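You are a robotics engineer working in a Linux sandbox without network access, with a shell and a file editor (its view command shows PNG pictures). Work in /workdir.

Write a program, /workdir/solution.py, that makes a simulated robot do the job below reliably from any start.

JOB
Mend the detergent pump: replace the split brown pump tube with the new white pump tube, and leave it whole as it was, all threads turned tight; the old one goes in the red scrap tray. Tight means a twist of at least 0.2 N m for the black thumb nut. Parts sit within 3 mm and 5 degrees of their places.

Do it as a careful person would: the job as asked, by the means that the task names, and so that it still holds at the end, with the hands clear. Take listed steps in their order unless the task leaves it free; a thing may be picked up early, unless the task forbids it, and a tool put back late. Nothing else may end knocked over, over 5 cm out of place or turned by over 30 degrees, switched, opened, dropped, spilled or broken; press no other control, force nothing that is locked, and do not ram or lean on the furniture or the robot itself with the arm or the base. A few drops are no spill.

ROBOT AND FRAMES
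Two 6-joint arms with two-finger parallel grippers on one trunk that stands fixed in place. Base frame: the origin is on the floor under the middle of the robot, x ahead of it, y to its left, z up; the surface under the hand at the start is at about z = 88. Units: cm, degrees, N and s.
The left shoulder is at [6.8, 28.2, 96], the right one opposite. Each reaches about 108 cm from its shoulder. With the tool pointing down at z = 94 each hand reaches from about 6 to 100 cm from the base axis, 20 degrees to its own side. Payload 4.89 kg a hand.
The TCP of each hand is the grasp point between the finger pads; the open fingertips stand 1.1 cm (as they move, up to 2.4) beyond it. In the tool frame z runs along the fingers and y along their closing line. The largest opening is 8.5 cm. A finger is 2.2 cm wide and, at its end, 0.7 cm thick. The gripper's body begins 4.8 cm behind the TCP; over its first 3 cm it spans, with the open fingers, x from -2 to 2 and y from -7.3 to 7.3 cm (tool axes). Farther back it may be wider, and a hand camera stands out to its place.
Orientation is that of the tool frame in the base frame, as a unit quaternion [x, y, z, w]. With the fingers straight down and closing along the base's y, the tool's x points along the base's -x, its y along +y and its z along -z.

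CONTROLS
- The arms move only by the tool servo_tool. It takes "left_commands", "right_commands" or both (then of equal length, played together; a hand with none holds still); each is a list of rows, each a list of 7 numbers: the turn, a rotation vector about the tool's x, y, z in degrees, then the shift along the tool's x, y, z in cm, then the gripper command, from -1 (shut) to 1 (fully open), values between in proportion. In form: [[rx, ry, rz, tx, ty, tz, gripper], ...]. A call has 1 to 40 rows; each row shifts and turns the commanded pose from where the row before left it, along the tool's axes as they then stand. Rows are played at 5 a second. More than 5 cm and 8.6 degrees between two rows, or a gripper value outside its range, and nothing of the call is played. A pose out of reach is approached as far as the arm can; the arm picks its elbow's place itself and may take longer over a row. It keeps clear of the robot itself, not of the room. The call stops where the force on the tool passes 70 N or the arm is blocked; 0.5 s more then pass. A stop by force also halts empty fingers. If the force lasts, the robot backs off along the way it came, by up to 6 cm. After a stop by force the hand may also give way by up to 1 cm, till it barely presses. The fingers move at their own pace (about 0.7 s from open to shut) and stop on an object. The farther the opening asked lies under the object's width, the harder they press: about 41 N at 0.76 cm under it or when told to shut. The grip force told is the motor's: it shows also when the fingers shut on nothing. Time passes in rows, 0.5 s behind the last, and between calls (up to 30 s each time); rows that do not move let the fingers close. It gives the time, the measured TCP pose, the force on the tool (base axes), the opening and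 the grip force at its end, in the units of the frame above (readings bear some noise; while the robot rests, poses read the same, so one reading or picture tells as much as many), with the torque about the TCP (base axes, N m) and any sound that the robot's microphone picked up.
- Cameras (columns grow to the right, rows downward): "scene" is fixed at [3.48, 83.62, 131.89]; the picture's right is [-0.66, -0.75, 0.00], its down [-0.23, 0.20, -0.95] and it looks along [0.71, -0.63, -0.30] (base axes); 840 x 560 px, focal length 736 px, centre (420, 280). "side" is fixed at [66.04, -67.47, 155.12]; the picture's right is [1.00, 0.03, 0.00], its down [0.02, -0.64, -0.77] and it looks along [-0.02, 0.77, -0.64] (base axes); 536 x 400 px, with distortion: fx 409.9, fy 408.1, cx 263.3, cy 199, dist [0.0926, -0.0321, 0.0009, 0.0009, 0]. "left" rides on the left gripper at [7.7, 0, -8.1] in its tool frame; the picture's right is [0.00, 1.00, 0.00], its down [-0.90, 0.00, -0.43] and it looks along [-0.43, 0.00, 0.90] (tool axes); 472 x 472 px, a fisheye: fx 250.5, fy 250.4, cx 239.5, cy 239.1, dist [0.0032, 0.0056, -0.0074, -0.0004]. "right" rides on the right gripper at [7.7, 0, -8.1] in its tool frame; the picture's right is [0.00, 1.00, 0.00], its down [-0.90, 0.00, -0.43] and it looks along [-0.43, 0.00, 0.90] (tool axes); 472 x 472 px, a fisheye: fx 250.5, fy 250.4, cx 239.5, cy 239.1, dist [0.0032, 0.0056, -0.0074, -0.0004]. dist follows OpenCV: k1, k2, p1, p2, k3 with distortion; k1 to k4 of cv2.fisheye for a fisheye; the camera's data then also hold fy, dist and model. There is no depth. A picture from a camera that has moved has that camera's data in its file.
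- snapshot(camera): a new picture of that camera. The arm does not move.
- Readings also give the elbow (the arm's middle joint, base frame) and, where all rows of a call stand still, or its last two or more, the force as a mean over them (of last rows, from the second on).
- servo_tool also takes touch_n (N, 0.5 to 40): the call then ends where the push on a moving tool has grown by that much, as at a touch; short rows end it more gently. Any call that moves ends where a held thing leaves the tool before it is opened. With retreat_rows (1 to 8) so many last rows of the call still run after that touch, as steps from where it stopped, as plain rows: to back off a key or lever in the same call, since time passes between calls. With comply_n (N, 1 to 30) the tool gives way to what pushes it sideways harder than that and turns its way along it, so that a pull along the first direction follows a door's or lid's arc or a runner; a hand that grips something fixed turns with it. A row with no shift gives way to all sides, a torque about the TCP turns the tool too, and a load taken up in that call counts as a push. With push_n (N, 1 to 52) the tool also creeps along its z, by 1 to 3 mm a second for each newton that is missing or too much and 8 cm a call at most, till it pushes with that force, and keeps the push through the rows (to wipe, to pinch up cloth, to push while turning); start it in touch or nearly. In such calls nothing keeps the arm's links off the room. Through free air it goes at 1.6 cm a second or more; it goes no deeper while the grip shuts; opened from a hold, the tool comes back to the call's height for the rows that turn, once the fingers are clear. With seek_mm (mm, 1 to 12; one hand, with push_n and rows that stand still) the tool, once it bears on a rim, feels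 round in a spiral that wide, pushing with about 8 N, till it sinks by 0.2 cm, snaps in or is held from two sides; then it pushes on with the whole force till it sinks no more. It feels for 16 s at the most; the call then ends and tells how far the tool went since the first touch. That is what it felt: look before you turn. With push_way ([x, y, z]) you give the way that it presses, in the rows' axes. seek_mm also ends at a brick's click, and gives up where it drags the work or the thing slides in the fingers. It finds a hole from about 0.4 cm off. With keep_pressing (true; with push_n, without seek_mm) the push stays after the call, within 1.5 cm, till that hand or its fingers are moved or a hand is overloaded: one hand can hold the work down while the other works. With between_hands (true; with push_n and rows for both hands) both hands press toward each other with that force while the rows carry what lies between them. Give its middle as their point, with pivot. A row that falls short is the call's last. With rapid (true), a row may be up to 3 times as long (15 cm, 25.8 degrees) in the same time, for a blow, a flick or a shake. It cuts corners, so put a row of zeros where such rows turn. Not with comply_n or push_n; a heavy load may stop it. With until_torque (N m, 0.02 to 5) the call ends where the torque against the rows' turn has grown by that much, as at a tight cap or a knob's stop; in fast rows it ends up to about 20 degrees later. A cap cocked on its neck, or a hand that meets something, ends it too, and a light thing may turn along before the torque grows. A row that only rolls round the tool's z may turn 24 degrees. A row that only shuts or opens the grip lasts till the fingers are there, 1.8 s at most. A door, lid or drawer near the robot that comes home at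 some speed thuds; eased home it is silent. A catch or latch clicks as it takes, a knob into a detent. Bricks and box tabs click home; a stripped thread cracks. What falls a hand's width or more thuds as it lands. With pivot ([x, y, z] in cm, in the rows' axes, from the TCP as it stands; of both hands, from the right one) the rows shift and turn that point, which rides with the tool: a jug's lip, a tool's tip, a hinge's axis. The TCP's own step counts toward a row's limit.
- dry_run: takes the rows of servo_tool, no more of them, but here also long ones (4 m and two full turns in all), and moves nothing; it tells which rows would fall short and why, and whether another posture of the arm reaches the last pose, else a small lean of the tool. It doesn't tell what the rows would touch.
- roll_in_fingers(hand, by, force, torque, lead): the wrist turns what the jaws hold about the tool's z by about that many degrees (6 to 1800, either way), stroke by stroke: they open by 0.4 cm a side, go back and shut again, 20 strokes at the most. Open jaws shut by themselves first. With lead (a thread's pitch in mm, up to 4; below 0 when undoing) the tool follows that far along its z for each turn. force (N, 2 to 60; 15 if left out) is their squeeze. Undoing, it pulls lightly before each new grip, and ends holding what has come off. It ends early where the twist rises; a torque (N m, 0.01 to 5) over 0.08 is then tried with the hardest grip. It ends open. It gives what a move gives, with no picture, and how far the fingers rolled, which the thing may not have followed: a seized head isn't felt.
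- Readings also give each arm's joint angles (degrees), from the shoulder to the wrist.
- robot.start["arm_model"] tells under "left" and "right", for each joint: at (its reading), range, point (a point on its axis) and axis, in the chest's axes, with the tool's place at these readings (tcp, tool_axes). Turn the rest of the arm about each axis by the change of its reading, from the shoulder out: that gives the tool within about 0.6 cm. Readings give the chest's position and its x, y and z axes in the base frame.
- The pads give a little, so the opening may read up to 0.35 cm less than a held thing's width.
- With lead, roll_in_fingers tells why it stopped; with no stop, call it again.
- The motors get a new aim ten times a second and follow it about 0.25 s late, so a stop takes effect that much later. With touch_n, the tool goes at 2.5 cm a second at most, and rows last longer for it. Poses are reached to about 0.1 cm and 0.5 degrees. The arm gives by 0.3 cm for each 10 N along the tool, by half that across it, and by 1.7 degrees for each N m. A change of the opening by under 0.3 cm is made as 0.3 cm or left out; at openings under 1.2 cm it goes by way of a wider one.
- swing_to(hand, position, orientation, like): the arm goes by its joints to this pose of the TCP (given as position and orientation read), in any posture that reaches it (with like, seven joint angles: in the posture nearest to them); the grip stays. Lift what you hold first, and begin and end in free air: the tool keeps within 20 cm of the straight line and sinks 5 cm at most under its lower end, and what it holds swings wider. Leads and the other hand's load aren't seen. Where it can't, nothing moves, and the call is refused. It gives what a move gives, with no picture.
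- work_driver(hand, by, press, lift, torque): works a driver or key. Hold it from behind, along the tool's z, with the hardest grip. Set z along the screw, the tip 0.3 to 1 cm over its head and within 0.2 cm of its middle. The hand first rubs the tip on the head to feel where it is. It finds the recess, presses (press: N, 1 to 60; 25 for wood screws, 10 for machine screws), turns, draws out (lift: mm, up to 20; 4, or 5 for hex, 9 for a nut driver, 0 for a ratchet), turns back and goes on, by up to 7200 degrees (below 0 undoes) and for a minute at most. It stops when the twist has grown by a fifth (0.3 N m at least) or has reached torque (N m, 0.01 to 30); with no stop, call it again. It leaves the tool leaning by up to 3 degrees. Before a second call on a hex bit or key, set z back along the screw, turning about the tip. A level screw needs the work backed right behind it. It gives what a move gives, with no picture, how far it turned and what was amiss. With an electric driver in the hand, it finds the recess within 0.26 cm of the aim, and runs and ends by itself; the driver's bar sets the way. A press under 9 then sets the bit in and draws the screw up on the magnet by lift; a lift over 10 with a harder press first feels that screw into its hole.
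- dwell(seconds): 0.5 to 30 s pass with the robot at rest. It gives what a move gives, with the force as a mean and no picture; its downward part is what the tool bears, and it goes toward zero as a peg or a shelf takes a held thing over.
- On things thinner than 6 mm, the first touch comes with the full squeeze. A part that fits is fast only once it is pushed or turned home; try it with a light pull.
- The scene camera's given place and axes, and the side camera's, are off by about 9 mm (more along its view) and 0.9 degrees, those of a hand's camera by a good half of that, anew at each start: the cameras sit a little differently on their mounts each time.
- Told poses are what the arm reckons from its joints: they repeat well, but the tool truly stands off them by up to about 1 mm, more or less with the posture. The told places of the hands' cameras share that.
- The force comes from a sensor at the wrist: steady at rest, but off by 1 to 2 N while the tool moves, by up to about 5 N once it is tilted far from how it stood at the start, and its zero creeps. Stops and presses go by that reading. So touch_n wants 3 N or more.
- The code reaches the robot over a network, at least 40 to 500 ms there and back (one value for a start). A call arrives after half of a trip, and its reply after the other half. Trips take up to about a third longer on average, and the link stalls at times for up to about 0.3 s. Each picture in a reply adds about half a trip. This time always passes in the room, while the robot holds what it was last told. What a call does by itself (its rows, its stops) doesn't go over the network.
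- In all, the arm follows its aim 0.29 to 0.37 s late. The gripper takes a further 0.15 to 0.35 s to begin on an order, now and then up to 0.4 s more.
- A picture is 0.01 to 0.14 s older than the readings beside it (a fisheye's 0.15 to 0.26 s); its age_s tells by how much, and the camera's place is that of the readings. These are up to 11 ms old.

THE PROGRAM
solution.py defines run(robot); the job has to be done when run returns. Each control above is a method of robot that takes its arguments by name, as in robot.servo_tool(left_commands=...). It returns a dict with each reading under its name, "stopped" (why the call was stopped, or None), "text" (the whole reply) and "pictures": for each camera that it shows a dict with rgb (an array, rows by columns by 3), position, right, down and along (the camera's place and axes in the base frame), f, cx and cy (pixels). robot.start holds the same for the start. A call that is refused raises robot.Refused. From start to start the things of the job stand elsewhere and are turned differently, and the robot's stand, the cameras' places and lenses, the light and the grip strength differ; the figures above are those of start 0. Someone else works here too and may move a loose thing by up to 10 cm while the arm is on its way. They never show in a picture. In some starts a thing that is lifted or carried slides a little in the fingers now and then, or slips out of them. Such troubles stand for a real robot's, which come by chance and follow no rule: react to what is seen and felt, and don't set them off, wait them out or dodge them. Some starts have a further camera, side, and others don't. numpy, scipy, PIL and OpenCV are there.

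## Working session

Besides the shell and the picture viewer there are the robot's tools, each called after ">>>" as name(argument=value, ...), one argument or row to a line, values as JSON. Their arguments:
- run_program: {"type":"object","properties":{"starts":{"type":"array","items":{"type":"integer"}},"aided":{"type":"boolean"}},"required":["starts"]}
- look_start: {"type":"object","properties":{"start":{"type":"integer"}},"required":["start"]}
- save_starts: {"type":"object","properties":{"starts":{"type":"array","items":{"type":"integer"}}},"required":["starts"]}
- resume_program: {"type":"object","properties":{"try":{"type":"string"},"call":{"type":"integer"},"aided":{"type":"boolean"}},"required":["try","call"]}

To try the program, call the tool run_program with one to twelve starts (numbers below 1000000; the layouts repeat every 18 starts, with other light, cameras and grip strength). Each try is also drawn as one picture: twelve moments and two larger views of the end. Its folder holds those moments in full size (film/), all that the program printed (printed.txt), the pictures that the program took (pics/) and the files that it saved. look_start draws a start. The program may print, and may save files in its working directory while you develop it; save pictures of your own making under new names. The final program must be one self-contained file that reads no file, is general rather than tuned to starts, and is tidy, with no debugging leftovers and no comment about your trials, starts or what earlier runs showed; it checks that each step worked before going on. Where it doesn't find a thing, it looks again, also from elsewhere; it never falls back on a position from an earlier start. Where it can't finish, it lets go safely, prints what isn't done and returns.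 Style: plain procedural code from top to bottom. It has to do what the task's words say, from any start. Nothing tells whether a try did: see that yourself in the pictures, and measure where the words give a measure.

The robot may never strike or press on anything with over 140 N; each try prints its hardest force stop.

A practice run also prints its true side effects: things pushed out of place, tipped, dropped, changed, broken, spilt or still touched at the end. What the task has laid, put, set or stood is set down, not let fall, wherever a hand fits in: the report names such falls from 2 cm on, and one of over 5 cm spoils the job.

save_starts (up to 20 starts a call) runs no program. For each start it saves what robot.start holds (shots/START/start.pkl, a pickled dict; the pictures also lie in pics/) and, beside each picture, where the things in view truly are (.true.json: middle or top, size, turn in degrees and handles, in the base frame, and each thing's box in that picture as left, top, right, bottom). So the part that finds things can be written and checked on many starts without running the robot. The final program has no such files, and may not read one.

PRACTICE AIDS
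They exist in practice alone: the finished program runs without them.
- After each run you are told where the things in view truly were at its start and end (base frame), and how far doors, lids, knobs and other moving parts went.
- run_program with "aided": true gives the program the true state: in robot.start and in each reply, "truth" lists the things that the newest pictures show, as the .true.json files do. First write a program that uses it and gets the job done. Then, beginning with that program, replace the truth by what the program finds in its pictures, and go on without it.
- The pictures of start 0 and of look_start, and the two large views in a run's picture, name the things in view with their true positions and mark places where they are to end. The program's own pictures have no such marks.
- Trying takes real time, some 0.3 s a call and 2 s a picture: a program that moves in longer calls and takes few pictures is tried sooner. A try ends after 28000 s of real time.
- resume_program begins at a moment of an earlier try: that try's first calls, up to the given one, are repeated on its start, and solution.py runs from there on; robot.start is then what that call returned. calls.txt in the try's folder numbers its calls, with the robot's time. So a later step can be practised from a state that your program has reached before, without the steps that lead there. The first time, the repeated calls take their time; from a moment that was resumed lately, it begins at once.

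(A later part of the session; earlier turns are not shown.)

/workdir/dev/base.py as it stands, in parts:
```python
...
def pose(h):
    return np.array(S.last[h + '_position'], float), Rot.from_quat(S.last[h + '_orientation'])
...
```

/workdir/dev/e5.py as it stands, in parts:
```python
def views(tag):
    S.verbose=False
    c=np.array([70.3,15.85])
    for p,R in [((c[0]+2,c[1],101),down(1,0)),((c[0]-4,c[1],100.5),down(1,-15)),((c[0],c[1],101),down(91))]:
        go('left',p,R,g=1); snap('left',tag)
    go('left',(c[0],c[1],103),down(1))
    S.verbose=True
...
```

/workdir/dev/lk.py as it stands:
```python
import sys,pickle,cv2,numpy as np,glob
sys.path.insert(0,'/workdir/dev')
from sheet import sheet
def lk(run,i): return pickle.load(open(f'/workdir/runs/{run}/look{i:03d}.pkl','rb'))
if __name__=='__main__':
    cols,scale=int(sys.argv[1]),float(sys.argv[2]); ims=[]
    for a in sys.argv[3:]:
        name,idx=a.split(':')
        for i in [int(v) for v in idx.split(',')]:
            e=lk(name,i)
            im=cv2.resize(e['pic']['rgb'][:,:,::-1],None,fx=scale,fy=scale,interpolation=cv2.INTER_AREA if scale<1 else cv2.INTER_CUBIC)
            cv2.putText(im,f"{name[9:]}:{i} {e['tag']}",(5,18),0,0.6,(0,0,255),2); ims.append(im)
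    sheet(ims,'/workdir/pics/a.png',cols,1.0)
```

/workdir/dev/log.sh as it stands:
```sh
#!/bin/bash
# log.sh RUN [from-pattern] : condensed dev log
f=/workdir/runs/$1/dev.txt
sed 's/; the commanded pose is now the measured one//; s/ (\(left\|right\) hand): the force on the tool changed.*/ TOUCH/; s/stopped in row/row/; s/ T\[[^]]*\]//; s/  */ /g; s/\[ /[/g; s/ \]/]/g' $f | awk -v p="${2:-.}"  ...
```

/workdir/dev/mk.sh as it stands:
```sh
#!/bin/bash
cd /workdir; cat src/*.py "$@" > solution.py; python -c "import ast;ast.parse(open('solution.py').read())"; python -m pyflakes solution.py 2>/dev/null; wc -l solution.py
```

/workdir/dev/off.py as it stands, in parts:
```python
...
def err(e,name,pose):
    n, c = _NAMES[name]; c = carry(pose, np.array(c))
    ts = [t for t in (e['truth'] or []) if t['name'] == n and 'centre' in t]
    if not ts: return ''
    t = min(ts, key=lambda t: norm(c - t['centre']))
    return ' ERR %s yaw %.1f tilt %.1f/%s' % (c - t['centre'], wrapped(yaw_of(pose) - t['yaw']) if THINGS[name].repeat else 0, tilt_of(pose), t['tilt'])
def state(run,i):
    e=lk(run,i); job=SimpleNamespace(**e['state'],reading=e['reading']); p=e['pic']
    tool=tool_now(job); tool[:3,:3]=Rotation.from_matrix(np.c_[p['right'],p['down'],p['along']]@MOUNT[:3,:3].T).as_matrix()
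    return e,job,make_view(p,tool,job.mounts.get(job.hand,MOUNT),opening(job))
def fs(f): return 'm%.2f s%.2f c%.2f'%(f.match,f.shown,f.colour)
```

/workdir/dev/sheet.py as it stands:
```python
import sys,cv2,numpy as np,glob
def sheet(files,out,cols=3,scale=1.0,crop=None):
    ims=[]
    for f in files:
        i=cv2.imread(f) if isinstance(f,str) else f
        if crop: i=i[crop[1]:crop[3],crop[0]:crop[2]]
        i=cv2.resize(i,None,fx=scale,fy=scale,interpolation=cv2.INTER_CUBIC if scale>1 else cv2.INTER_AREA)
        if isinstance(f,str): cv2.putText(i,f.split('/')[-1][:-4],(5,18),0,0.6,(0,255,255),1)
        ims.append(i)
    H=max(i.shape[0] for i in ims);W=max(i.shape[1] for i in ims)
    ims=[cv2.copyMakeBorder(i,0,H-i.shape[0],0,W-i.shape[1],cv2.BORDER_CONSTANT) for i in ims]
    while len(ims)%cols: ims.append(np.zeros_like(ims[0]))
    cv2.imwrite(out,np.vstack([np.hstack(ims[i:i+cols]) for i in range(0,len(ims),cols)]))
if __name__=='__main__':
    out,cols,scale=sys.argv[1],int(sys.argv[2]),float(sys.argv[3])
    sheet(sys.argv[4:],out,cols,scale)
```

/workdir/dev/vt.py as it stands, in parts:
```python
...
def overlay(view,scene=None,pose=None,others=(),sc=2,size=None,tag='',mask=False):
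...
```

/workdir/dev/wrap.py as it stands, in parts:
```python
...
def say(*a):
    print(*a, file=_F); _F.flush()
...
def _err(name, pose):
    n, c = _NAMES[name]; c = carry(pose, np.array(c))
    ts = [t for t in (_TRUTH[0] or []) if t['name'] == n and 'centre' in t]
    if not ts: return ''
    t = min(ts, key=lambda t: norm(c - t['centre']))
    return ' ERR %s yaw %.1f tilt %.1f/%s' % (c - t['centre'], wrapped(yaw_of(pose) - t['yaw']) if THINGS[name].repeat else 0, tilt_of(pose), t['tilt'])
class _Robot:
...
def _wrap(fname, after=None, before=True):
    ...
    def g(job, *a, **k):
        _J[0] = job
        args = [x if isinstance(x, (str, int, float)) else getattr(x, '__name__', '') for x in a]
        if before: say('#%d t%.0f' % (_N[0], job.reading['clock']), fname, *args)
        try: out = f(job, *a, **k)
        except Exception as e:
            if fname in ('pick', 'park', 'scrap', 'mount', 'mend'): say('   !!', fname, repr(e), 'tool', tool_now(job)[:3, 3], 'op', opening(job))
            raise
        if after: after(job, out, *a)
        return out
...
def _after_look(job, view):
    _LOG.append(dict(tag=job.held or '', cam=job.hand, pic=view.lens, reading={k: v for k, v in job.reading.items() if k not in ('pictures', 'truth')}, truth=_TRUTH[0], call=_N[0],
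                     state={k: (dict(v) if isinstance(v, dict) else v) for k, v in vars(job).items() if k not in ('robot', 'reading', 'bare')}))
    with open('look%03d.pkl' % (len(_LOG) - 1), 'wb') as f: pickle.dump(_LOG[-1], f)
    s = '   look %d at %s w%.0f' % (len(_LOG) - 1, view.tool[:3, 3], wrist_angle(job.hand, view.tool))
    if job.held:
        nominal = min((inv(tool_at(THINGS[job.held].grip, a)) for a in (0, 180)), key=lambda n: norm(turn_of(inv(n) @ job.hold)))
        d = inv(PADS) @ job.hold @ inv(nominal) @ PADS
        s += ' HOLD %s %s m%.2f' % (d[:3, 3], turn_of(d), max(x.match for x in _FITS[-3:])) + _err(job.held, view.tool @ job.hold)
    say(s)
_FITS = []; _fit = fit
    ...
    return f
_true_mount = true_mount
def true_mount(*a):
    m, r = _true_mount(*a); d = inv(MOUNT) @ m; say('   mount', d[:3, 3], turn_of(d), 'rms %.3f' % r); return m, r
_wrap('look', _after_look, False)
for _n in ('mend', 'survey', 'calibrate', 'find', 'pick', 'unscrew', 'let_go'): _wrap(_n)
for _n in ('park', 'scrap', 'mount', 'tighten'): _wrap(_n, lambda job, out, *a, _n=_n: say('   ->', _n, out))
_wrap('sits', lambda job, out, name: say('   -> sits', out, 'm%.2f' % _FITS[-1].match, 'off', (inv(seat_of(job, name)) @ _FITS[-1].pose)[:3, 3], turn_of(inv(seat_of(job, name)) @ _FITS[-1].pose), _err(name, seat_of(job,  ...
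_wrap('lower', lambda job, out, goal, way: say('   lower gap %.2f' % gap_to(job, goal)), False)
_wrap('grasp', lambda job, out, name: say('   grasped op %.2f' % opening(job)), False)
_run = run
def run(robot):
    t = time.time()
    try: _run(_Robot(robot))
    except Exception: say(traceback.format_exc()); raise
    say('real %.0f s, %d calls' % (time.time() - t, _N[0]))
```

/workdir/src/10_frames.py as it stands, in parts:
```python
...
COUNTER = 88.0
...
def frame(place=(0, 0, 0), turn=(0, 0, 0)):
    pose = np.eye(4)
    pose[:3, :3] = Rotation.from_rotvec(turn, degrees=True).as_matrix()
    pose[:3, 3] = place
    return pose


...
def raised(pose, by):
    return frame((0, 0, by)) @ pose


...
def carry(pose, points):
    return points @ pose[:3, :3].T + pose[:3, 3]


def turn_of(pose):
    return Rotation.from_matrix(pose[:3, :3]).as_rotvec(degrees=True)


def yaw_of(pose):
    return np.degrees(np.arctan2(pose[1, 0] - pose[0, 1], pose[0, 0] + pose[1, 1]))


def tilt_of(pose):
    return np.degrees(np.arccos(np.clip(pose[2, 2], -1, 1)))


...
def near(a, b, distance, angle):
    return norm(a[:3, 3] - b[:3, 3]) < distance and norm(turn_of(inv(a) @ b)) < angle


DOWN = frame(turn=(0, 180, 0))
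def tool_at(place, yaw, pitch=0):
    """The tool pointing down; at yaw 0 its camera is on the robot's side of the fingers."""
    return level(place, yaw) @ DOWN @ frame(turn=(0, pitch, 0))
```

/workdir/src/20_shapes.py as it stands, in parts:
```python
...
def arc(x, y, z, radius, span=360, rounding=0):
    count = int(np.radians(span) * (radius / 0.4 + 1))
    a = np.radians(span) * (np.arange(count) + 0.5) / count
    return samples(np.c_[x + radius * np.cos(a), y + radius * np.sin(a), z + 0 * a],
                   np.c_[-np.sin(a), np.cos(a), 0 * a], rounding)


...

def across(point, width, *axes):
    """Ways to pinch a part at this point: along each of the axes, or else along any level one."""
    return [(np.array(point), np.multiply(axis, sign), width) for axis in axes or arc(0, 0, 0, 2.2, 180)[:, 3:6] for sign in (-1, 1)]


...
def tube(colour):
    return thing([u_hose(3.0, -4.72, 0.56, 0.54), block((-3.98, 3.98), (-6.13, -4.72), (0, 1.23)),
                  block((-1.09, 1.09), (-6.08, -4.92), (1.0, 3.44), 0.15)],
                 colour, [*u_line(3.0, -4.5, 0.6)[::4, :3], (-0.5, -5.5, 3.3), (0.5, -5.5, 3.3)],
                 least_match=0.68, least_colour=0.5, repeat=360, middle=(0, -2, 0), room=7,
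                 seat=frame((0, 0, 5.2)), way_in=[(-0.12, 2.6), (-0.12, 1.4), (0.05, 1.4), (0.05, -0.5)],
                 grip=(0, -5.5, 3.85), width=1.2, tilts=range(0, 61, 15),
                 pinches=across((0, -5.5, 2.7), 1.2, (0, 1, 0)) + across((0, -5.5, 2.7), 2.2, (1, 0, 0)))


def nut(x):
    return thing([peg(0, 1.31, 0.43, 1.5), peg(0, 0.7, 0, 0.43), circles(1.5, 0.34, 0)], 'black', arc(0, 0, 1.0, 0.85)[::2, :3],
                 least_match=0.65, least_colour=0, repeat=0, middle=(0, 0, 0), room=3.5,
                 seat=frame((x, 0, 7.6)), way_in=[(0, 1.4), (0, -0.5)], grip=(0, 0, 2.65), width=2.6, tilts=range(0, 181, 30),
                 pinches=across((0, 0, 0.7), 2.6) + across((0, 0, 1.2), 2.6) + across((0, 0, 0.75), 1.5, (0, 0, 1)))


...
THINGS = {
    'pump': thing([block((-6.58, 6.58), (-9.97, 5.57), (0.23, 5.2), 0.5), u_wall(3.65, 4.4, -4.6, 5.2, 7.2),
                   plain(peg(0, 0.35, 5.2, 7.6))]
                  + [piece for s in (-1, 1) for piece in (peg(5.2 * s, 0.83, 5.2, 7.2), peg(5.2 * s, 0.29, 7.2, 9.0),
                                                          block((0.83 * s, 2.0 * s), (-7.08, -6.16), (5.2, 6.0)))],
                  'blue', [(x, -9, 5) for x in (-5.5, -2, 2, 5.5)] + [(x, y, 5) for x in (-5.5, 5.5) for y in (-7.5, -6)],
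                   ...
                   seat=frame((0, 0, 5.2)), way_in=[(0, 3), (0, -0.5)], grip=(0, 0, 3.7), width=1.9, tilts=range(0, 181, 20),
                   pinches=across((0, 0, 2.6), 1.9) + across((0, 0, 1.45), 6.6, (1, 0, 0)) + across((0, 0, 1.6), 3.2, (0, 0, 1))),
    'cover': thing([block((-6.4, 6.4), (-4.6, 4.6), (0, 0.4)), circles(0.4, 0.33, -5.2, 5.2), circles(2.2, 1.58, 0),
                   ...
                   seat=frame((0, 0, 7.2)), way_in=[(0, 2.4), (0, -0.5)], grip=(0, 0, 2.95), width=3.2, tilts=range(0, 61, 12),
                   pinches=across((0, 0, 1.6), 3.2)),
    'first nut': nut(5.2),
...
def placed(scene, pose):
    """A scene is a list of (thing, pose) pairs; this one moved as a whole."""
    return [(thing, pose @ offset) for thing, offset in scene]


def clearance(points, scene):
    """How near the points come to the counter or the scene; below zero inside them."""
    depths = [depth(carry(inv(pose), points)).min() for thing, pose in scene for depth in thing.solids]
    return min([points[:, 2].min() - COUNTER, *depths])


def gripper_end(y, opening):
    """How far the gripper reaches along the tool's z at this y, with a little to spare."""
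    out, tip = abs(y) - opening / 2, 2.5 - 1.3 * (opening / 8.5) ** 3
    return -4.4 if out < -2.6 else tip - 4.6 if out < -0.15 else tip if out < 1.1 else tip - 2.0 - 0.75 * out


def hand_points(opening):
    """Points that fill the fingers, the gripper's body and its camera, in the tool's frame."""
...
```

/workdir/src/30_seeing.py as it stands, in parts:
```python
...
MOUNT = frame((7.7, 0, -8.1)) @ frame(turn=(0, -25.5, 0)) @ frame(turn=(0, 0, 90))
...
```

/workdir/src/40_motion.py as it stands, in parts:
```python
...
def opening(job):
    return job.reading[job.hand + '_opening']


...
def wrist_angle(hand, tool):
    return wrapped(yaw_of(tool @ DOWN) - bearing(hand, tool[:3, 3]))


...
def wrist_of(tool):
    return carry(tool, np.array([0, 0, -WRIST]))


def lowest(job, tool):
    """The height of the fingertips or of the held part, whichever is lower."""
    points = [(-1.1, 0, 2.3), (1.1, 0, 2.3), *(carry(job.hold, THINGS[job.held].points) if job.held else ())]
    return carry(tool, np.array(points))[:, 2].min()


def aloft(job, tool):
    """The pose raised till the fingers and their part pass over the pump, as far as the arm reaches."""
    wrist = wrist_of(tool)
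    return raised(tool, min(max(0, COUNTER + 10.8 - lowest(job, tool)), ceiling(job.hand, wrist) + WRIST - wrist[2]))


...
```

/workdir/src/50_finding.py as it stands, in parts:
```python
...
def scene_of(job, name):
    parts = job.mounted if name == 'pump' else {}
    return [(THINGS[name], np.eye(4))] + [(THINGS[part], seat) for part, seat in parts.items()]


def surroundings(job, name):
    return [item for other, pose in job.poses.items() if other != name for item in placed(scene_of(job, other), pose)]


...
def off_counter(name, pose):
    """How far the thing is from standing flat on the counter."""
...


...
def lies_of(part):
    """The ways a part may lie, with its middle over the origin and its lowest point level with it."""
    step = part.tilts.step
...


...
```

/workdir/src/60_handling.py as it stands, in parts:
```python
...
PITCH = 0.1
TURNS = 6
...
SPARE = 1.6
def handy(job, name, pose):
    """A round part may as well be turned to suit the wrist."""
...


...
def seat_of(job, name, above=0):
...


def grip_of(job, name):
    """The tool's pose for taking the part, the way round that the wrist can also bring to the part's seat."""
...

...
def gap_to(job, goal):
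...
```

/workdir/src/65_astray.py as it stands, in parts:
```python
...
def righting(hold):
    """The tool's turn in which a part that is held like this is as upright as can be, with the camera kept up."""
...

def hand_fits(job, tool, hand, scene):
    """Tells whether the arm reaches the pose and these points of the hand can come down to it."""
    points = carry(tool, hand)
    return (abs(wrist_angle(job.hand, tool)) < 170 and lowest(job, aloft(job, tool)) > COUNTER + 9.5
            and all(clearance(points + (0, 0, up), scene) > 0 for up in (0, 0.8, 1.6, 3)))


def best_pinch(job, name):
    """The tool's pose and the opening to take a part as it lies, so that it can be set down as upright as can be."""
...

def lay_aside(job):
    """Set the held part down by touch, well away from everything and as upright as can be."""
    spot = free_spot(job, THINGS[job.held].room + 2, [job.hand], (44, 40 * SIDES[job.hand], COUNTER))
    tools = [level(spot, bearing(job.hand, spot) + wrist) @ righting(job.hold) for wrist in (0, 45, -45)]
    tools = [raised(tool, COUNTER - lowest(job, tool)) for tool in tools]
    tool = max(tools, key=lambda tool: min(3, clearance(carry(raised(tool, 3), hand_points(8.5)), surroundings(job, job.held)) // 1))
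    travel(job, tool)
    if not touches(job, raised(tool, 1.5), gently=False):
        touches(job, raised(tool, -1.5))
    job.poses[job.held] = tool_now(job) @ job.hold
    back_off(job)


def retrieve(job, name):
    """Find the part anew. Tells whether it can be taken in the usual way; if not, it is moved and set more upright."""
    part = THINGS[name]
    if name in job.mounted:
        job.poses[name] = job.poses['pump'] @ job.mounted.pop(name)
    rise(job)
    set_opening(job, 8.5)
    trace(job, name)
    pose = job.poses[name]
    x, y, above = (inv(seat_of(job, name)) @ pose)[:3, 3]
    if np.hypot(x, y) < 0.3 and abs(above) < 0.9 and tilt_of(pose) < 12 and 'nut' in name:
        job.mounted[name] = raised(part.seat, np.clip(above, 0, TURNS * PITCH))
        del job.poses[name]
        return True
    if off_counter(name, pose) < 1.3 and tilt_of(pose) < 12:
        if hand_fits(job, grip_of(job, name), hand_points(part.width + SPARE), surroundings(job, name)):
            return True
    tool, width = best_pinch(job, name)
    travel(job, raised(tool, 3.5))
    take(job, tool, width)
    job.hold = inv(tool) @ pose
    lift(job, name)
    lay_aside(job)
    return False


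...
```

View /workdir/start0/pics/000_scene.png

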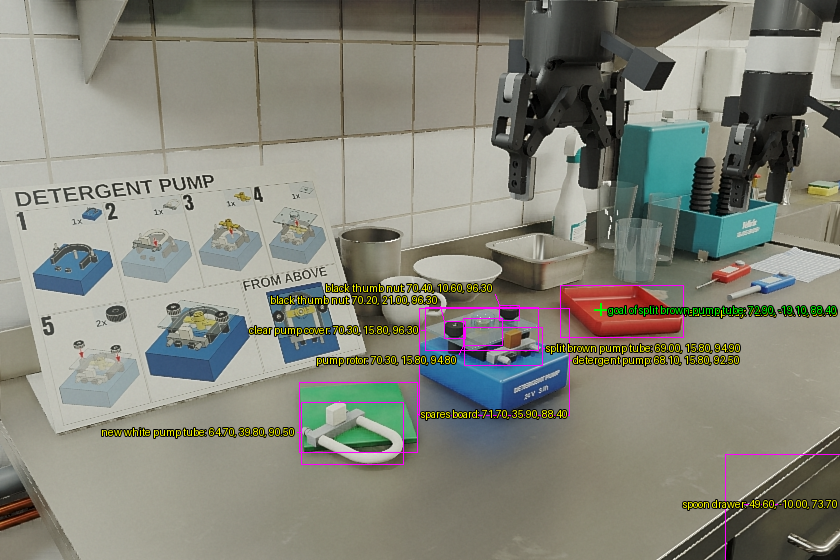

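```bash
cd /workdir; python - <<'EOF'
def sub(f, a, b):
    s=open(f).read(); assert s.count(a)>=1, (f,a); open(f,'w').write(s.replace(a,b))
f='src/20_shapes.py'
sub(f,"least_match=0.68, least_colour=0.5","least_match=0.6, least_colour=0.5")
f='src/65_astray.py'
sub(f,'''    x, y, above = (inv(seat_of(job, name)) @ pose)[:3, 3]
    if np.hypot(x, y) < 0.3 and abs(above) < 0.9 and tilt_of(pose) < 12 and 'nut' in name:
        job.mounted[name] = raised(part.seat, np.clip(above, 0, TURNS * PITCH))
        del job.poses[name]
        return True
''','''    above = np.clip(pose[2, 3] - seat_of(job, name)[2, 3], 0, TURNS * PITCH) * ('nut' in name)
    if tilt_of(pose) < 12 and near(handy(job, name, pose), seat_of(job, name, above), 0.35, 6):
        job.mounted[name] = raised(part.seat, above)
        del job.poses[name]
        return True
''')
f='dev/wrap.py'
s=open(f).read()
a=s.index("_true_mount = true_mount")
s=s[:a]+'''_true_mount = true_mount
def true_mount(*a):
    m, p, r = _true_mount(*a); d = inv(MOUNT) @ m; say('   mount', d[:3, 3], turn_of(d), 'rms %.3f' % r); return m, p, r
_tracing = tracing
def tracing(job, views, name, centre):
    n = len(_FITS); t = time.time(); f = _tracing(job, views, name, centre)
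    pts = THINGS[name].points
    rest_ = [x for x in _FITS[n:] if x.shown > 0.4 and (not f or norm(carry(x.pose, pts).mean(0) - carry(f.pose, pts).mean(0)) > 1 or x.pose[:3, 2] @ f.pose[:3, 2] < 0.9)]
    second = max(rest_, key=lambda x: x.match, default=None)
    say('      TRACE', name, 'NONE' if not f else '%s y%.0f m%.2f s%.2f c%.2f' % (f.pose[:3, 3], yaw_of(f.pose), f.match, f.shown, f.colour) + _err(name, f.pose),
        '' if not second else '| 2nd m%.2f c%.2f %s t%.0f' % (second.match, second.colour, second.pose[:3, 3].round(1), tilt_of(second.pose)), '%.1fs' % (time.time() - t))
    return f
_wrap('look', _after_look, False)
for _n in ('mend', 'survey', 'calibrate', 'find', 'pick', 'unscrew', 'let_go', 'lay_aside', 'tighten'): _wrap(_n)
for _n in ('park', 'scrap', 'mount', 'retrieve'): _wrap(_n, lambda job, out, *a, _n=_n: say('   ->', _n, out))
_check_seat = check_seat
def check_seat(job, name):
    try: _check_seat(job, name)
    finally:
        if name in job.mounted:
            d = inv(seat_of(job, name)) @ _FITS[-1].pose
            say('   seat m%.2f s%.2f' % (_FITS[-1].match, _FITS[-1].shown), 'off', d[:3, 3], turn_of(d), _err(name, seat_of(job, name)))
_wrap('lower', lambda job, out, goal, way: say('   lower gap %.2f' % gap_to(job, goal)), False)
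_wrap('take', lambda job, out, *a: say('   taken op %.2f' % opening(job)), False)
_wrap('best_pinch', lambda job, out, name: say('   pinch', out[0][:3, 3], 'lean %.0f w%.0f width %.1f left %.0f' % (tilt_of(out[0] @ DOWN), wrist_angle(job.hand, out[0]), out[1],
      tilt_of(righting(inv(out[0]) @ job.poses[name]) @ inv(out[0]) @ job.poses[name]))), False)
_run = run
def run(robot):
    t = time.time()
    try: _run(_Robot(robot))
    except Exception: say(traceback.format_exc()); raise
    say('real %.0f s, %d calls' % (time.time() - t, _N[0]))
'''
s=s.replace("('pick', 'park', 'scrap', 'mount', 'mend')","('pick', 'park', 'scrap', 'mount', 'mend', 'retrieve')").replace("('robot', 'reading', 'bare')","('robot', 'reading', 'bare', 'chance')")
s=s.replace("    if job.held:\n        nominal","    if job.held and len(_FITS) >= 3:\n        nominal")
open(f,'w').write(s)
sub('dev/off.py',"reading=e['reading'])","reading=e['reading'],chance=np.random.default_rng(0))")
EOF
dev/mk.sh dev/wrap.py; cat > dev/r2.py <<'EOF'
import sys; sys.path.insert(0,'/workdir/dev')
from off import *
for n in ('new tube','rotor','cover','first nut'): print(n,len(lies_of(THINGS[n])),len(THINGS[n].pinches))
for run,idx,n in (('017_start5',[22,23],'rotor'),('017_start0',[35],'new tube'),('017_start0',[43],'cover'),('017_start0',[16],'second nut')):
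    S_=[state(run,i) for i in idx]; e,job,_=S_[-1]; views=[s[2] for s in S_]
    t=time.time(); f=tracing(job,views,n,views[0].tool[:2,3]); print(run,n,f and fs(f)+err(e,n,f.pose),time.time()-t)
    if f:
        job.poses[n]=f.pose; job.held=None; t=time.time()
        tool,w=best_pinch(job,n); h=inv(tool)@f.pose
        print('  pinch',tool[:3,3],'lean %.0f w%.0f'%(tilt_of(tool@DOWN),wrist_angle(job.hand,tool)),w,'left',tilt_of(righting(h)@h),'%.1fs'%(time.time()-t), 'usual',hand_fits(job, grip_of(job, n), hand_points(THINGS[n].width + SPARE), surroundings(job, n)),off_counter(n,f.pose))
EOF
python dev/r2.py
```

```text
1279 solution.py
new tube 58 4
rotor 56 44
cover 46 40
first nut 7 82
017_start5 rotor m0.77 s1.00 c1.00 ERR [ 0.06 -0.08  0.32] yaw 167.9 tilt 104.1/90 17.335379123687744Traceback (most recent call last):
  File "/workdir/dev/r2.py", line 9, in <module>
    tool,w=best_pinch(job,n); h=inv(tool)@f.pose
           ~~~~~~~~~~^^^^^^^
  File "<string>", line 1071, in best_pinch
vt.Trouble: the rotor lies where it can't be gripped
```

```bash
cd /workdir; cat > dev/r3.py <<'EOF'
import sys; sys.path.insert(0,'/workdir/dev')
from off import *
from collections import Counter
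def why(job,name):
    part, pose, options = THINGS[name], job.poses[name], []
    for point, axis, width in part.pinches:
        x, y, z = pose[:3, :3] @ axis
        if abs(z) > 0.45: continue
        square = tool_at(carry(pose, point), np.degrees(np.arctan2(-x, y))) @ frame(turn=(-np.degrees(np.arcsin(z)), 0, 0))
        for pitch, aside, deep in job.chance.uniform((-30, -0.8, 0.5), (30, 0.8, 1.6), (150, 3)):
            tool = square @ frame(turn=(0, pitch, 0)) @ frame((aside, 0, deep - gripper_end(width / 2, width)))
            hold = inv(tool) @ pose
            options.append((tilt_of(righting(hold) @ hold), tool, hold, width))
    hands = {width: np.r_[hand_points(width + 0.3), hand_points(min(width + SPARE, 8.5))] for _, _, width in part.pinches}
    C=Counter()
    for left, tool, hold, width in options:
        fall = carry(righting(hold) @ hold, part.points)[:, 2].min() - carry(righting(hold), hands[width])[:, 2].min()
        P=carry(tool,hands[width])
        C[(width,'fall'*bool(fall>.6),'out'*bool(wrist_of(tool)[0] > max(tool[0, 3], job.poses['pump'][0, 3]) + 3),'wr'*bool(abs(wrist_angle(job.hand, tool)) > 170),'reach'*bool(lowest(job, aloft(job, tool)) < COUNTER + 9.5),
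          'counter'*bool(clearance(P,[])<0),'self'*bool(clearance(P+(0,0,100),[(part,raised(pose,100))])<0),'oth'*bool(clearance(P+(0,0,100),placed(surroundings(job,name),frame((0,0,100))))<0))]+=1
    for k,v in sorted(C.items()): print(k[0],' '.join(filter(None,k[1:])),v)
if __name__=='__main__':
    S_=[state('017_start5',i) for i in (22,23)]; e,job,_=S_[-1]; views=[s[2] for s in S_]; n='rotor'
    print([v.tool[:3,3] for v in views],{k:v[:3,3] for k,v in job.poses.items()})
    f=tracing(job,views,n,views[0].tool[:2,3]); job.poses[n]=f.pose; job.held=None; print(f.pose, clearance(carry(f.pose,THINGS[n].points),[]))
    why(job,n)
    sheet([overlay(v,scene_of(job,n),f.pose,sc=6,size=450) for v in views],'/workdir/pics/a.png',2,1.0)
EOF
python dev/r3.py
```

```text
[array([ 46.97,  -3.53, 102.4 ]), array([ 44.02,  -3.54, 107.96])] {'pump': array([62.18, 11.29, 88.02]), 'new tube': array([60.87, 34.08, 89.04]), 'tray': array([ 60.27, -23.71,  87.29]), 'first nut': array([41.47, 10.45, 87.99]), 'second nut': array([42.85,  2.95, 87.99]), 'cover': array([40.03, 22.48, 88.01]), 'rotor': array([47.02, -3.52, 98.71])}
[[-0.58 -0.31 -0.75 45.57]
 [-0.79 -0.    0.61 -1.46]
 [-0.19  0.95 -0.24 89.61]
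 [ 0.    0.    0.    1.  ]] -0.08613105645596875
1.9 oth 4
1.9 self 15
1.9 self oth 14
1.9 counter oth 152
1.9 counter self 312
1.9 counter self oth 481
1.9 wr oth 4
1.9 wr self 10
1.9 wr self oth 16
1.9 wr counter oth 166
1.9 wr counter self 221
1.9 wr counter self oth 365
1.9 fall counter self 2
1.9 fall counter self oth 3
1.9 fall wr counter oth 1
1.9 fall wr counter self 15
1.9 fall wr counter self oth 19
3.2 oth 1
3.2 counter 6
3.2 counter oth 288
3.2 fall counter oth 5
6.6 counter 138
6.6 wr counter 147
6.6 fall counter 12
6.6 fall wr counter 3
```

View /workdir/pics/a.png

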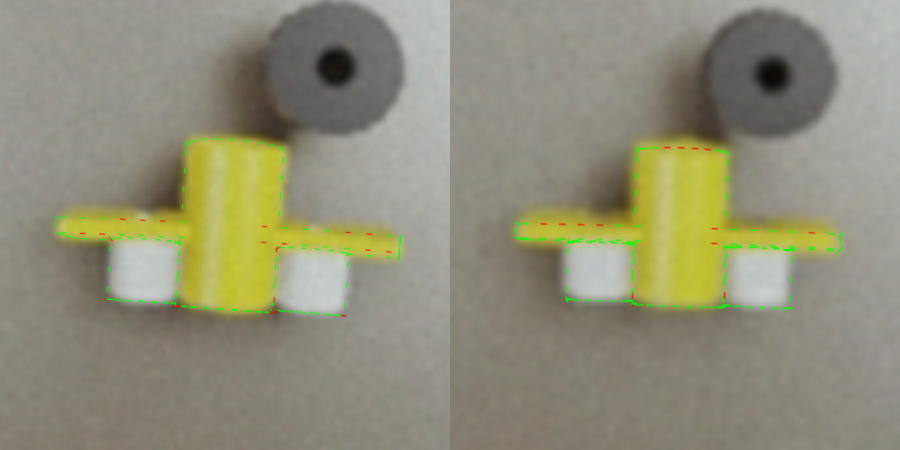

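```bash
cd /workdir; python - <<'EOF'
def sub(f, a, b):
    s=open(f).read(); assert s.count(a)>=1, (f,a); open(f,'w').write(s.replace(a,b))
f='src/20_shapes.py'
sub(f,'''def across(point, width, *axes):
    """Ways to pinch a part at this point: along each of the axes, or else along any level one."""
    return [(np.array(point), np.multiply(axis, sign), width) for axis in axes or arc(0, 0, 0, 2.2, 180)[:, 3:6] for sign in (-1, 1)]
''','''def across(point, patch, width, *axes):
    """Ways to pinch a part at this point, give or take the patch: along the axis, or else along any level one."""
    return [(point, patch, np.multiply(axis, sign), width) for axis in axes or arc(0, 0, 0, 2.2, 180)[:, 3:6] for sign in (-1, 1)]
''')
sub(f,"pinches=across((0, -5.5, 2.7), 1.2, (0, 1, 0)) + across((0, -5.5, 2.7), 2.2, (1, 0, 0)))",
 "pinches=across((0, -5.5, 2.6), (0.4, 0, 0.4), 1.2, (0, 1, 0)) + across((0, -5.5, 2.6), (0, 0.2, 0.4), 2.2, (1, 0, 0)))")
sub(f,"pinches=across((0, 0, 0.7), 2.6) + across((0, 0, 1.2), 2.6) + across((0, 0, 0.75), 1.5, (0, 0, 1)))",
 "pinches=across((0, 0, 0.95), (0, 0, 0.3), 2.6) + across((0, 0, 0.75), (0.3, 0.3, 0), 1.5, (0, 0, 1)))")
sub(f,"pinches=across((0, 0, 2.6), 1.9) + across((0, 0, 1.45), 6.6, (1, 0, 0)) + across((0, 0, 1.6), 3.2, (0, 0, 1))),",
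 "pinches=across((0, 0, 2.6), (0, 0, 0.3), 1.9) + across((0, 0, 1.45), (0, 0.4, 0), 6.6, (1, 0, 0))\n                   + across((0, 0, 1.6), (0.3, 0.3, 0), 3.2, (0, 0, 1))),")
sub(f,"pinches=across((0, 0, 1.6), 3.2)),","pinches=across((0, 0, 1.5), (0, 0, 0.3), 3.2)),")
f='src/65_astray.py'
s=open(f).read()
a=s.index("def hand_fits"); b=s.index("def lay_aside")
s=s[:a]+'''def hand_room(job, tool, hand, scene):
    """How near these points of the hand come to the scene on the way down to this pose; -1 if the arm doesn't reach."""
    if abs(wrist_angle(job.hand, tool)) > 170 or lowest(job, aloft(job, tool)) < COUNTER + 9.5:
        return -1
    return clearance(np.concatenate([carry(raised(tool, up), hand) for up in (0, 0.8, 1.6, 3)]), scene)


def pinches_on(job, name):
    """Poses of the tool, each with its opening, that would hold the part as it lies; the most useful ones first."""
    pose, options = job.poses[name], []
    for point, patch, axis, width in THINGS[name].pinches:
        x, y, z = pose[:3, :3] @ axis
        square = tool_at((0, 0, 0), np.degrees(np.arctan2(-x, y))) @ frame(turn=(-np.degrees(np.arcsin(np.clip(z, -1, 1))), 0, 0))
        for _ in range(120 if abs(z) < 0.45 else 0):
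            pitch, aside, deep = job.chance.uniform((-30, -0.8, 0.5), (30, 0.8, 1.6))
            tool = (frame(carry(pose, point + patch * job.chance.uniform(-1, 1, 3))) @ square @ frame(turn=(0, pitch, 0))
                    @ frame((aside, 0, deep - gripper_end(width / 2, width))))
            hold = inv(tool) @ pose
            cost = tilt_of(righting(hold) @ hold) + 0.3 * tilt_of(tool @ DOWN) + 10 * (abs(aside) - deep) + width
            options.append((cost, tool, width))
    return [option[1:] for option in sorted(options, key=lambda option: option[0])]


def best_pinch(job, name):
    """The first pinch that has room, or else the least cramped one, of those that let the part be set down gently."""
    part, pose = THINGS[name], job.poses[name]
    hands = {width: np.r_[hand_points(width + 0.3), hand_points(min(width + SPARE, 8.5))] for *_, width in part.pinches}
    scene, best, best_room = surroundings(job, name) + [(part, pose)], None, -0.6
    for tool, width in pinches_on(job, name):
        upright = righting(inv(tool) @ pose)
        fall = carry(upright @ inv(tool) @ pose, part.points)[:, 2].min() - carry(upright, hands[width])[:, 2].min()
        if fall < 0.7 and wrist_of(tool)[0] < max(tool[0, 3], job.poses['pump'][0, 3]) + 3:
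            room = hand_room(job, tool, hands[width], scene)
            if room > best_room:
                best, best_room = (tool, width), room
            if room > -0.05:
                break
    if not best:
        raise Lost
    return best


'''+s[b:]
s=s.replace("if hand_fits(job, grip_of(job, name), hand_points(part.width + SPARE), surroundings(job, name)):","if hand_room(job, grip_of(job, name), hand_points(part.width + SPARE), surroundings(job, name)) > 0:")
open(f,'w').write(s)
sub('dev/r2.py',"hand_fits","hand_room")
EOF
dev/mk.sh dev/wrap.py; python dev/r2.py
```

```text
1292 solution.py
new tube 58 4
rotor 56 44
cover 46 40
first nut 7 42
017_start5 rotor m0.77 s1.00 c1.00 ERR [ 0.06 -0.08  0.32] yaw 167.9 tilt 104.1/90 16.705633640289307
  pinch [43.72 -0.38 90.78] lean 12 w-2 6.6 left 39.06373288432775 5.4s usual -9.480726887811187 4.508712373398246
017_start0 new tube m0.83 s1.00 c1.00 ERR [-0.13 -0.06  0.02] yaw -0.7 tilt 0.3/0 37.62175130844116
  pinch [68.74 40.24 92.56] lean 5 w-90 1.2 left 0.0 0.1s usual 2.1986047703298652 0.8373080531103124
017_start0 cover None 36.89427828788757
017_start0 second nut m0.90 s1.00 c1.00 ERR [-0.19  0.06  0.53] yaw 0.0 tilt 14.4/0 1.2352068424224854
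  pinch [50.47  8.7  90.51] lean 2 w6 2.6 left 0.0 0.5s usual 0.8070877509576917 0.8815042756088907
```

>>> run_program(
  starts=[0,4],
  aided=true,
)

```text
start 0: the program crashed; ended at 565 s after 269 calls; force stops 0; side effects: none; picture: runs/019_start0/film.png
truly, at the start (base frame, cm): detergent pump middle [68.1, 15.8, 92.5], turned -89.0 degrees; new white pump tube middle [64.7, 39.8, 90.5], turned 101.0 degrees; pump rotor middle [70.3, 15.8, 94.8], turned -89.0 degrees; clear pump cover middle [70.3, 15.8, 96.3], turned -89.0 degrees; black thumb nut middle [70.2, 21.0, 96.3], turned -89.0 degrees; black thumb nut middle [70.4, 10.6, 96.3], turned -89.0 degrees; split brown pump tube middle [69.0, 15.8, 94.9], turned -89.0 degrees; red scrap tray top [72.9, -19.1, 88.4], turned -120.0 degrees; red scrap tray middle [72.9, -19.1, 89.4], turned -120.0 degrees; spoon drawer middle [49.6, -10.0, 73.7], slid to 0.0 (shut 0.0, open 36.8); spares board middle [71.7, 35.9, 88.4], turned -119.0 degrees
truly, at the end (base frame, cm): detergent pump middle [68.1, 15.8, 92.5], turned -89.0 degrees; new white pump tube middle [69.1, 15.9, 94.9], turned -89.0 degrees; pump rotor middle [55.1, 2.0, 89.6], turned -27.0 degrees; clear pump cover middle [48.5, 28.9, 89.1], turned 1.0 degrees; black thumb nut middle [51.1, 8.4, 88.7], turned 177.0 degrees; black thumb nut middle [49.6, 16.0, 88.7], turned -172.0 degrees; split brown pump tube middle [73.0, -18.4, 90.1], turned 8.0 degrees; red scrap tray top [72.9, -19.1, 88.4], turned -120.0 degrees; spares board middle [71.7, 35.9, 88.4], turned -119.0 degrees; coffee cup middle [91.8, 10.3, 91.3], turned -148.0 degrees; hardness meter middle [64.7, -52.3, 88.9], turned -93.0 degrees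; red scrap tray middle [72.9, -19.1, 89.4], turned -120.0 degrees; hardness meter power button middle [64.3, -60.4, 90.2], slid to -0.0 (shut 0.0, open 0.4); cutlery pot middle [102.5, 11.0, 94.5], turned -90.0 degrees; fork drawer middle [49.6, 39.3, 73.7], slid to 0.0 (shut 0.0, open 36.8); soup bowl middle [97.5, -4.5, 90.7], turned 64.0 degrees
truly, parts that move: spoon drawer slides from 0 (shut) to 368 (open) mm: 0 at the start, 0 to 0 on the way, 0 at the end; fork drawer slides from 0 (shut) to 368 (open) mm: 0 at the start, 0 to 0 on the way, 0 at the end; hardness meter power button slides from 0 (shut) to 4 (open) mm: -0 at the start, -0 to -0 on the way, -0 at the end; probe thermometer power button slides from 0 (shut) to 4 (open) mm: -0 at the start, -0 to -0 on the way, -0 at the end; test kit drawer slides from 0 (shut) to 368 (open) mm: 0 at the start, 0 to 0 on the way, 0 at the end
Traceback (most recent call last):
  File "solution.py", line 1290, in run
    try: _run(_Robot(robot))
         ~~~~^^^^^^^^^^^^^^^
  File "solution.py", line 1189, in run
    mend(job)
    ~~~~^^^^^
  File "solution.py", line 1232, in g
    try: out = f(job, *a, **k)
               ~^^^^^^^^^^^^^^
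  File "solution.py", line 1167, in mend
    shift(job, name, mount, lost=name == 'new tube')
    ~~~~~^^^^^^^^^^^^^^^^^^^^^^^^^^^^^^^^^^^^^^^^^^^
  File "solution.py", line 1134, in shift
    if put(job, name):
       ~~~^^^^^^^^^^^
  File "solution.py", line 1232, in g
    try: out = f(job, *a, **k)
               ~^^^^^^^^^^^^^^
  File "solution.py", line 1034, in mount
    check_seat(job, name)
    ~~~~~~~~~~^^^^^^^^^^^
  File "solution.py", line 1278, in check_seat
    try: _check_seat(job, name)
         ~~~~~~~~~~~^^^^^^^^^^^
  File "solution.py", line 989, in check_seat
    others = [(thing, pose) for thing, pose in surroundings(job, name) if thing not in (THINGS[name], THINGS['cover'])]
                                                                          ^^^^^^^^^^^^^^^^^^^^^^^^^^^^^^^^^^^^^^^^^^^^
ValueError: operands could not be broadcast together with shapes (324,7) (107,7)

start 4: the program ran to its end; ended at 1692 s after 454 calls; force stops 0; side effects: none; picture: runs/019_start4/film.png
truly, at the start (base frame, cm): detergent pump middle [74.3, 26.4, 92.5], turned -102.0 degrees; new white pump tube middle [81.7, 50.0, 90.4], turned 171.0 degrees; pump rotor middle [76.4, 26.0, 94.8], turned -102.0 degrees; clear pump cover middle [76.4, 26.0, 96.3], turned -102.0 degrees; black thumb nut middle [77.5, 31.0, 96.3], turned -102.0 degrees; black thumb nut middle [75.4, 20.9, 96.3], turned -102.0 degrees; split brown pump tube middle [75.1, 26.2, 94.9], turned -102.0 degrees; red scrap tray top [74.4, -7.4, 88.4], turned -66.0 degrees; spares board middle [73.7, 47.9, 88.4], turned -79.0 degrees; red scrap tray middle [74.4, -7.4, 89.4], turned -66.0 degrees
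truly, at the end (base frame, cm): detergent pump middle [74.3, 26.4, 92.5], turned -102.0 degrees; new white pump tube middle [81.7, 50.0, 90.4], turned 171.0 degrees; pump rotor middle [58.5, 37.5, 89.6], turned -171.0 degrees; clear pump cover middle [56.6, 10.9, 89.1], turned 166.0 degrees; black thumb nut middle [56.1, 30.0, 88.7], turned 160.0 degrees; black thumb nut middle [56.0, 23.0, 88.7], turned 176.0 degrees; split brown pump tube middle [46.0, 25.9, 89.7], turned 177.0 degrees; red scrap tray top [74.4, -7.4, 88.4], turned -66.0 degrees; hardness meter middle [69.7, -42.3, 88.9], turned -93.0 degrees; hardness meter power button middle [69.3, -50.4, 90.2], slid to -0.0 (shut 0.0, open 0.4); test kit drawer middle [54.5, -49.2, 73.8], slid to 0.0 (shut 0.0, open 36.8); fork drawer middle [54.6, 49.3, 73.7], slid to 0.0 (shut 0.0, open 36.8); spares board middle [73.7, 47.9, 88.4], turned -79.0 degrees
truly, parts that move: fork drawer slides from 0 (shut) to 368 (open) mm: 0 at the start, 0 to 0 on the way, 0 at the end; hardness meter power button slides from 0 (shut) to 4 (open) mm: -0 at the start, -0 to -0 on the way, -0 at the end; probe thermometer power button slides from 0 (shut) to 4 (open) mm: -0 at the start, -0 to -0 on the way, -0 at the end; test kit drawer slides from 0 (shut) to 368 (open) mm: 0 at the start, 0 to 0 on the way, 0 at the end; spoon drawer slides from 0 (shut) to 368 (open) mm: 0 at the start, 0 to 0 on the way, 0 at the end
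Stopped because the old tube can't be found.
Not done: take off the old tube, put the old tube in the tray, put on the new tube, put on the rotor, put on the cover, put on the first nut, put on the second nut.
```

```bash
cd /workdir; dev/log.sh 019_start4 "pick first" 190 | grep -v "look .* at" | head -70; echo; dev/log.sh 019_start0 "scrap old" 190 | tail -30
```

```text
#33 t85 pick first nut
 see pump [76.37 25.96 88.02] y-102 m0.81 s0.95 c0.56 ERR [-0.07 0.02 0.03] yaw -0.1 tilt 0.1/0 | 2nd m0.23 c0.62 [67. 28.] 2.1s
 taken op 2.69
#40 t102 unscrew first nut
#70 t175 park first nut
 #71 t180 servo {} p[56.45, 22.99, 101.48] F[0.4, -0.1, 0.3] op0.00 heard: thud; row 21 (left hand): the held thing left the tool
 !! park Lost() tool [56.45 22.99 101.48] op 0.0
#72 t181 retrieve first nut
 see pump [76.41 25.88 88.02] y-102 m0.76 s0.70 c1.00 ERR [-0.04 -0.06 0.02] yaw 0.1 tilt 0.1/0 | 2nd m0.39 c0.86 [67. 27.] 1.8s
 TRACE first nut [64.15 24.69 87.93] y-132 m0.93 s1.00 c0.27 ERR [0.01 -0.07 -0.02] yaw 0.0 tilt 4.2/0 | 2nd m0.35 c0.34 [63.8 24.2 89.7] t141 2.5s
 see pump [76.36 25.92 88.] y-102 m0.75 s0.88 c1.00 ERR [-0.08 -0.03 0.] yaw 0.1 tilt 0.1/0 | 2nd m0.22 c1.00 [75. 27.] 1.9s
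 TRACE first nut [64.05 24.7 87.93] y152 m0.90 s0.98 c0.00 ERR [-0.05 -0.06 -0.02] yaw 0.0 tilt 2.9/0 | 2nd m0.49 c0.00 [64.3 25. 89.9] t158 2.6s
 -> retrieve True
#91 t220 pick first nut
 see first nut [64.05 24.76 87.99] y-32 m0.91 s1.00 c0.40 ERR [-0.05 -0.04 0.04] yaw 0.0 tilt 0.0/0 | 2nd m0.42 c0.40 [76. 23.] 0.2s
 #97 t239 servo {'touch_n': 6} p[64.05, 24.71, 90.71] F[-0.3, 0.0, 0.1] op4.25 row 21 TOUCH
 taken op 2.69
#101 t246 park first nut
 #107 t257 servo {'touch_n': 3.5} p[55.91, 22.94, 90.73] F[0.4, 0.0, 1.0] op2.69 row 11 TOUCH
 lower gap 0.04
 see first nut [55.94 22.97 87.99] y131 m0.98 s1.00 c0.24 ERR [-0.06 -0.03 0.04] yaw 0.0 tilt 0.0/0 | 2nd m0.34 c0.00 [66. 26.] 0.2s
 -> park True
#113 t265 pick second nut
 see pump [76.33 25.94 88.01] y-102 m0.79 s0.98 c1.00 ERR [-0.11 -0. 0.01] yaw -0.1 tilt 0.1/0 | 2nd m0.18 c1.00 [82. 25.] 1.8s
 taken op 2.58
#120 t276 unscrew second nut
#150 t349 park second nut
 #156 t364 servo {'touch_n': 3.5} p[55.97, 29.96, 90.69] F[0.4, 0.1, 0.3] op2.52 row 10 TOUCH
 lower gap 0.01
 see second nut [55.99 29.99 87.99] y1 m0.95 s1.00 c0.00 ERR [-0.11 -0.01 0.04] yaw 0.0 tilt 0.0/0 | 2nd m0.96 c1.00 [56. 23.] 0.2s
 -> park True
#162 t372 pick cover
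 see pump [76.34 25.94 88.05] y-102 m0.80 s0.97 c1.00 ERR [-0.1 -0. 0.05] yaw 0.0 tilt 0.1/0 | 2nd m0.29 c1.00 [73. 27.] 1.7s
 taken op 3.20
#171 t387 park cover
 #177 t401 servo {'touch_n': 3.5} p[56.44, 10.96, 91.06] F[0.3, 0.0, 0.3] op3.20 row 12 TOUCH
 lower gap 0.02
 see cover [56.5 10.9 88.] y165 m0.67 s1.00 c1.00 ERR [-0.1 0. 0.] yaw -0.7 tilt 0.1/0 | 2nd m0.15 c1.00 [43. 2.] 0.3s
 -> park True
#183 t408 pick rotor
 see pump [76.34 25.93 88.05] y-102 m0.84 s0.98 c0.83 ERR [-0.09 -0.01 0.06] yaw 0.0 tilt 0.2/0 | 2nd m0.30 c0.77 [76. 25.] 1.4s
 taken op 1.87
#192 t425 park rotor
 #198 t437 servo {'touch_n': 3.5} p[58.47, 37.46, 91.83] F[0.7, 0.0, 1.0] op1.87 row 11 TOUCH
 lower gap -0.06
 see rotor [58.4 37.45 87.99] y-171 m0.94 s1.00 c1.00 ERR [-0.1 -0.05 -0.01] yaw 0.5 tilt 0.0/0 | 2nd m0.34 c0.67 [55. 37.] 0.2s
 -> park True
#204 t445 pick old tube
 see pump [76.36 25.92 88.02] y-102 m0.87 s0.93 c0.62 ERR [-0.09 -0.01 0.02] yaw 0.0 tilt 0.1/0 | 2nd m0.25 c0.52 [76. 25.] 1.1s
 taken op 1.22
#213 t460 park old tube
 #219 t473 servo {'touch_n': 3.5} p[46.29, 30.03, 91.91] F[0.6, 0.5, 0.9] op1.22 row 11 TOUCH
 lower gap 0.02
 see old tube NONE | 2nd m0.87 c0.49 [46. 24.] 0.4s
 !! park Lost() tool [46.27 30.01 101.07] op 8.53
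#225 t480 retrieve old tube
 see pump [76.44 25.87 88.] y-101 m0.62 s0.57 c1.00 ERR [-0.02 -0.1 -0.] yaw 0.5 tilt 0.0/0 | 2nd m0.11 c0.62 [54. 28.] 0.7s
 TRACE old tube NONE | 2nd m0.90 c0.21 [45.9 24.5 88.] t1 45.1s
 see pump NONE | 2nd m0.24 c1.00 [76. 26.] 0.8s
 TRACE old tube NONE | 2nd m0.86 c0.46 [45.9 24.5 88.] t0 47.0s
 see pump NONE | 2nd m0.12 c0.00 [45. 24.] 0.8s
 TRACE old tube NONE | 2nd m0.37 c0.12 [46. 26.7 88.] t1 47.0s
 see pump NONE | 2nd m0.09 c0.00 [42. 43.] 0.8s
 TRACE old tube NONE | 2nd m0.85 c0.47 [45.8 24.5 88.] t0 44.6s
 see pump [76.44 25.94 87.97] y-102 m0.87 s0.97 c1.00 ERR [-0.01 -0.02 -0.02] yaw 0.4 tilt 0.1/0 | 2nd m0.39 c0.50 [71. 27.] 0.7s
 TRACE old tube NONE | 2nd m0.86 c0.45 [45.9 24.6 88.] t0 45.9s
 see pump NONE | 2nd m0.18 c0.00 [25. 7.] 0.7s
 TRACE old tube NONE | 2nd m0.38 c0.21 [45.8 23.7 90.4] t63 41.9s
 see pump NONE | 2nd m0.21 c0.00 [39. 28.] 0.7s
 TRACE old tube [45.79 24.49 87.95] y176 m0.79 s0.73 c0.60 ERR [-0.11 -0.13 -0.01] yaw -0.5 tilt 1.0/0 | 2nd m0.42 c0.54 [45.9 25.8 87.9] t11 43.8s

Traceback (most recent call last):
 File "solution.py", line 1290, in run
 try: _run(_Robot(robot))
 ~~~~^^^^^^^^^^^^^^^
 File "solution.py", line 1189, in run
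 mend(job)
 ~~~~^^^^^
 File "solution.py", line 1232, in g
 try: out = f(job, *a, **k)
 ~^^^^^^^^^^^^^^
 File "solution.py", line 1167, in mend
 shift(job, name, mount, lost=name == 'new tube')
 ~~~~~^^^^^^^^^^^^^^^^^^^^^^^^^^^^^^^^^^^^^^^^^^^
 File "solution.py", line 1134, in shift
 if put(job, name):
 ~~~^^^^^^^^^^^
 File "solution.py", line 1232, in g
 try: out = f(job, *a, **k)
 ~^^^^^^^^^^^^^^
 File "solution.py", line 1034, in mount
 check_seat(job, name)
 ~~~~~~~~~~^^^^^^^^^^^
 File "solution.py", line 1278, in check_seat
 try: _check_seat(job, name)
 ~~~~~~~~~~~^^^^^^^^^^^
 File "solution.py", line 989, in check_seat
 others = [(thing, pose) for thing, pose in surroundings(job, name) if thing not in (THINGS[name], THINGS['cover'])]
 ^^^^^^^^^^^^^^^^^^^^^^^^^^^^^^^^^^^^^^^^^^^^
ValueError: operands could not be broadcast together with shapes (324,7) (107,7) 
```

```bash
cd /workdir; dev/log.sh 019_start4 "park old" 190 | grep "look" | head -12; python dev/lk.py 3 0.8 019_start4:13,14,31,32,33,34
```

```text
 look 31 at [46.17 29.98 102.62] w-5 HOLD [0.04 -0.01 0.05] [-0.15 -0.72 0.44] m0.91 ERR [-0.12 -0.02 0.03] yaw -0.4 tilt 0.5/0
 look 32 at [46.27 30.01 101.07] w-5
 look 33 at [45.99 26.41 104.46] w-120
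 look 34 at [45.99 26.42 104.48] w0
 look 35 at [46.02 26.53 104.49] w120
 look 36 at [34.05 26.47 104.51] w-120
 look 37 at [34.02 26.52 104.54] w-0
 look 38 at [34.04 26.52 104.56] w120
 look 39 at [45.98 14.45 104.51] w-120
 look 40 at [46.01 14.47 104.5] w0
 look 41 at [46. 14.47 104.49] w120
 look 42 at [45.98 38.56 104.43] w-120
```

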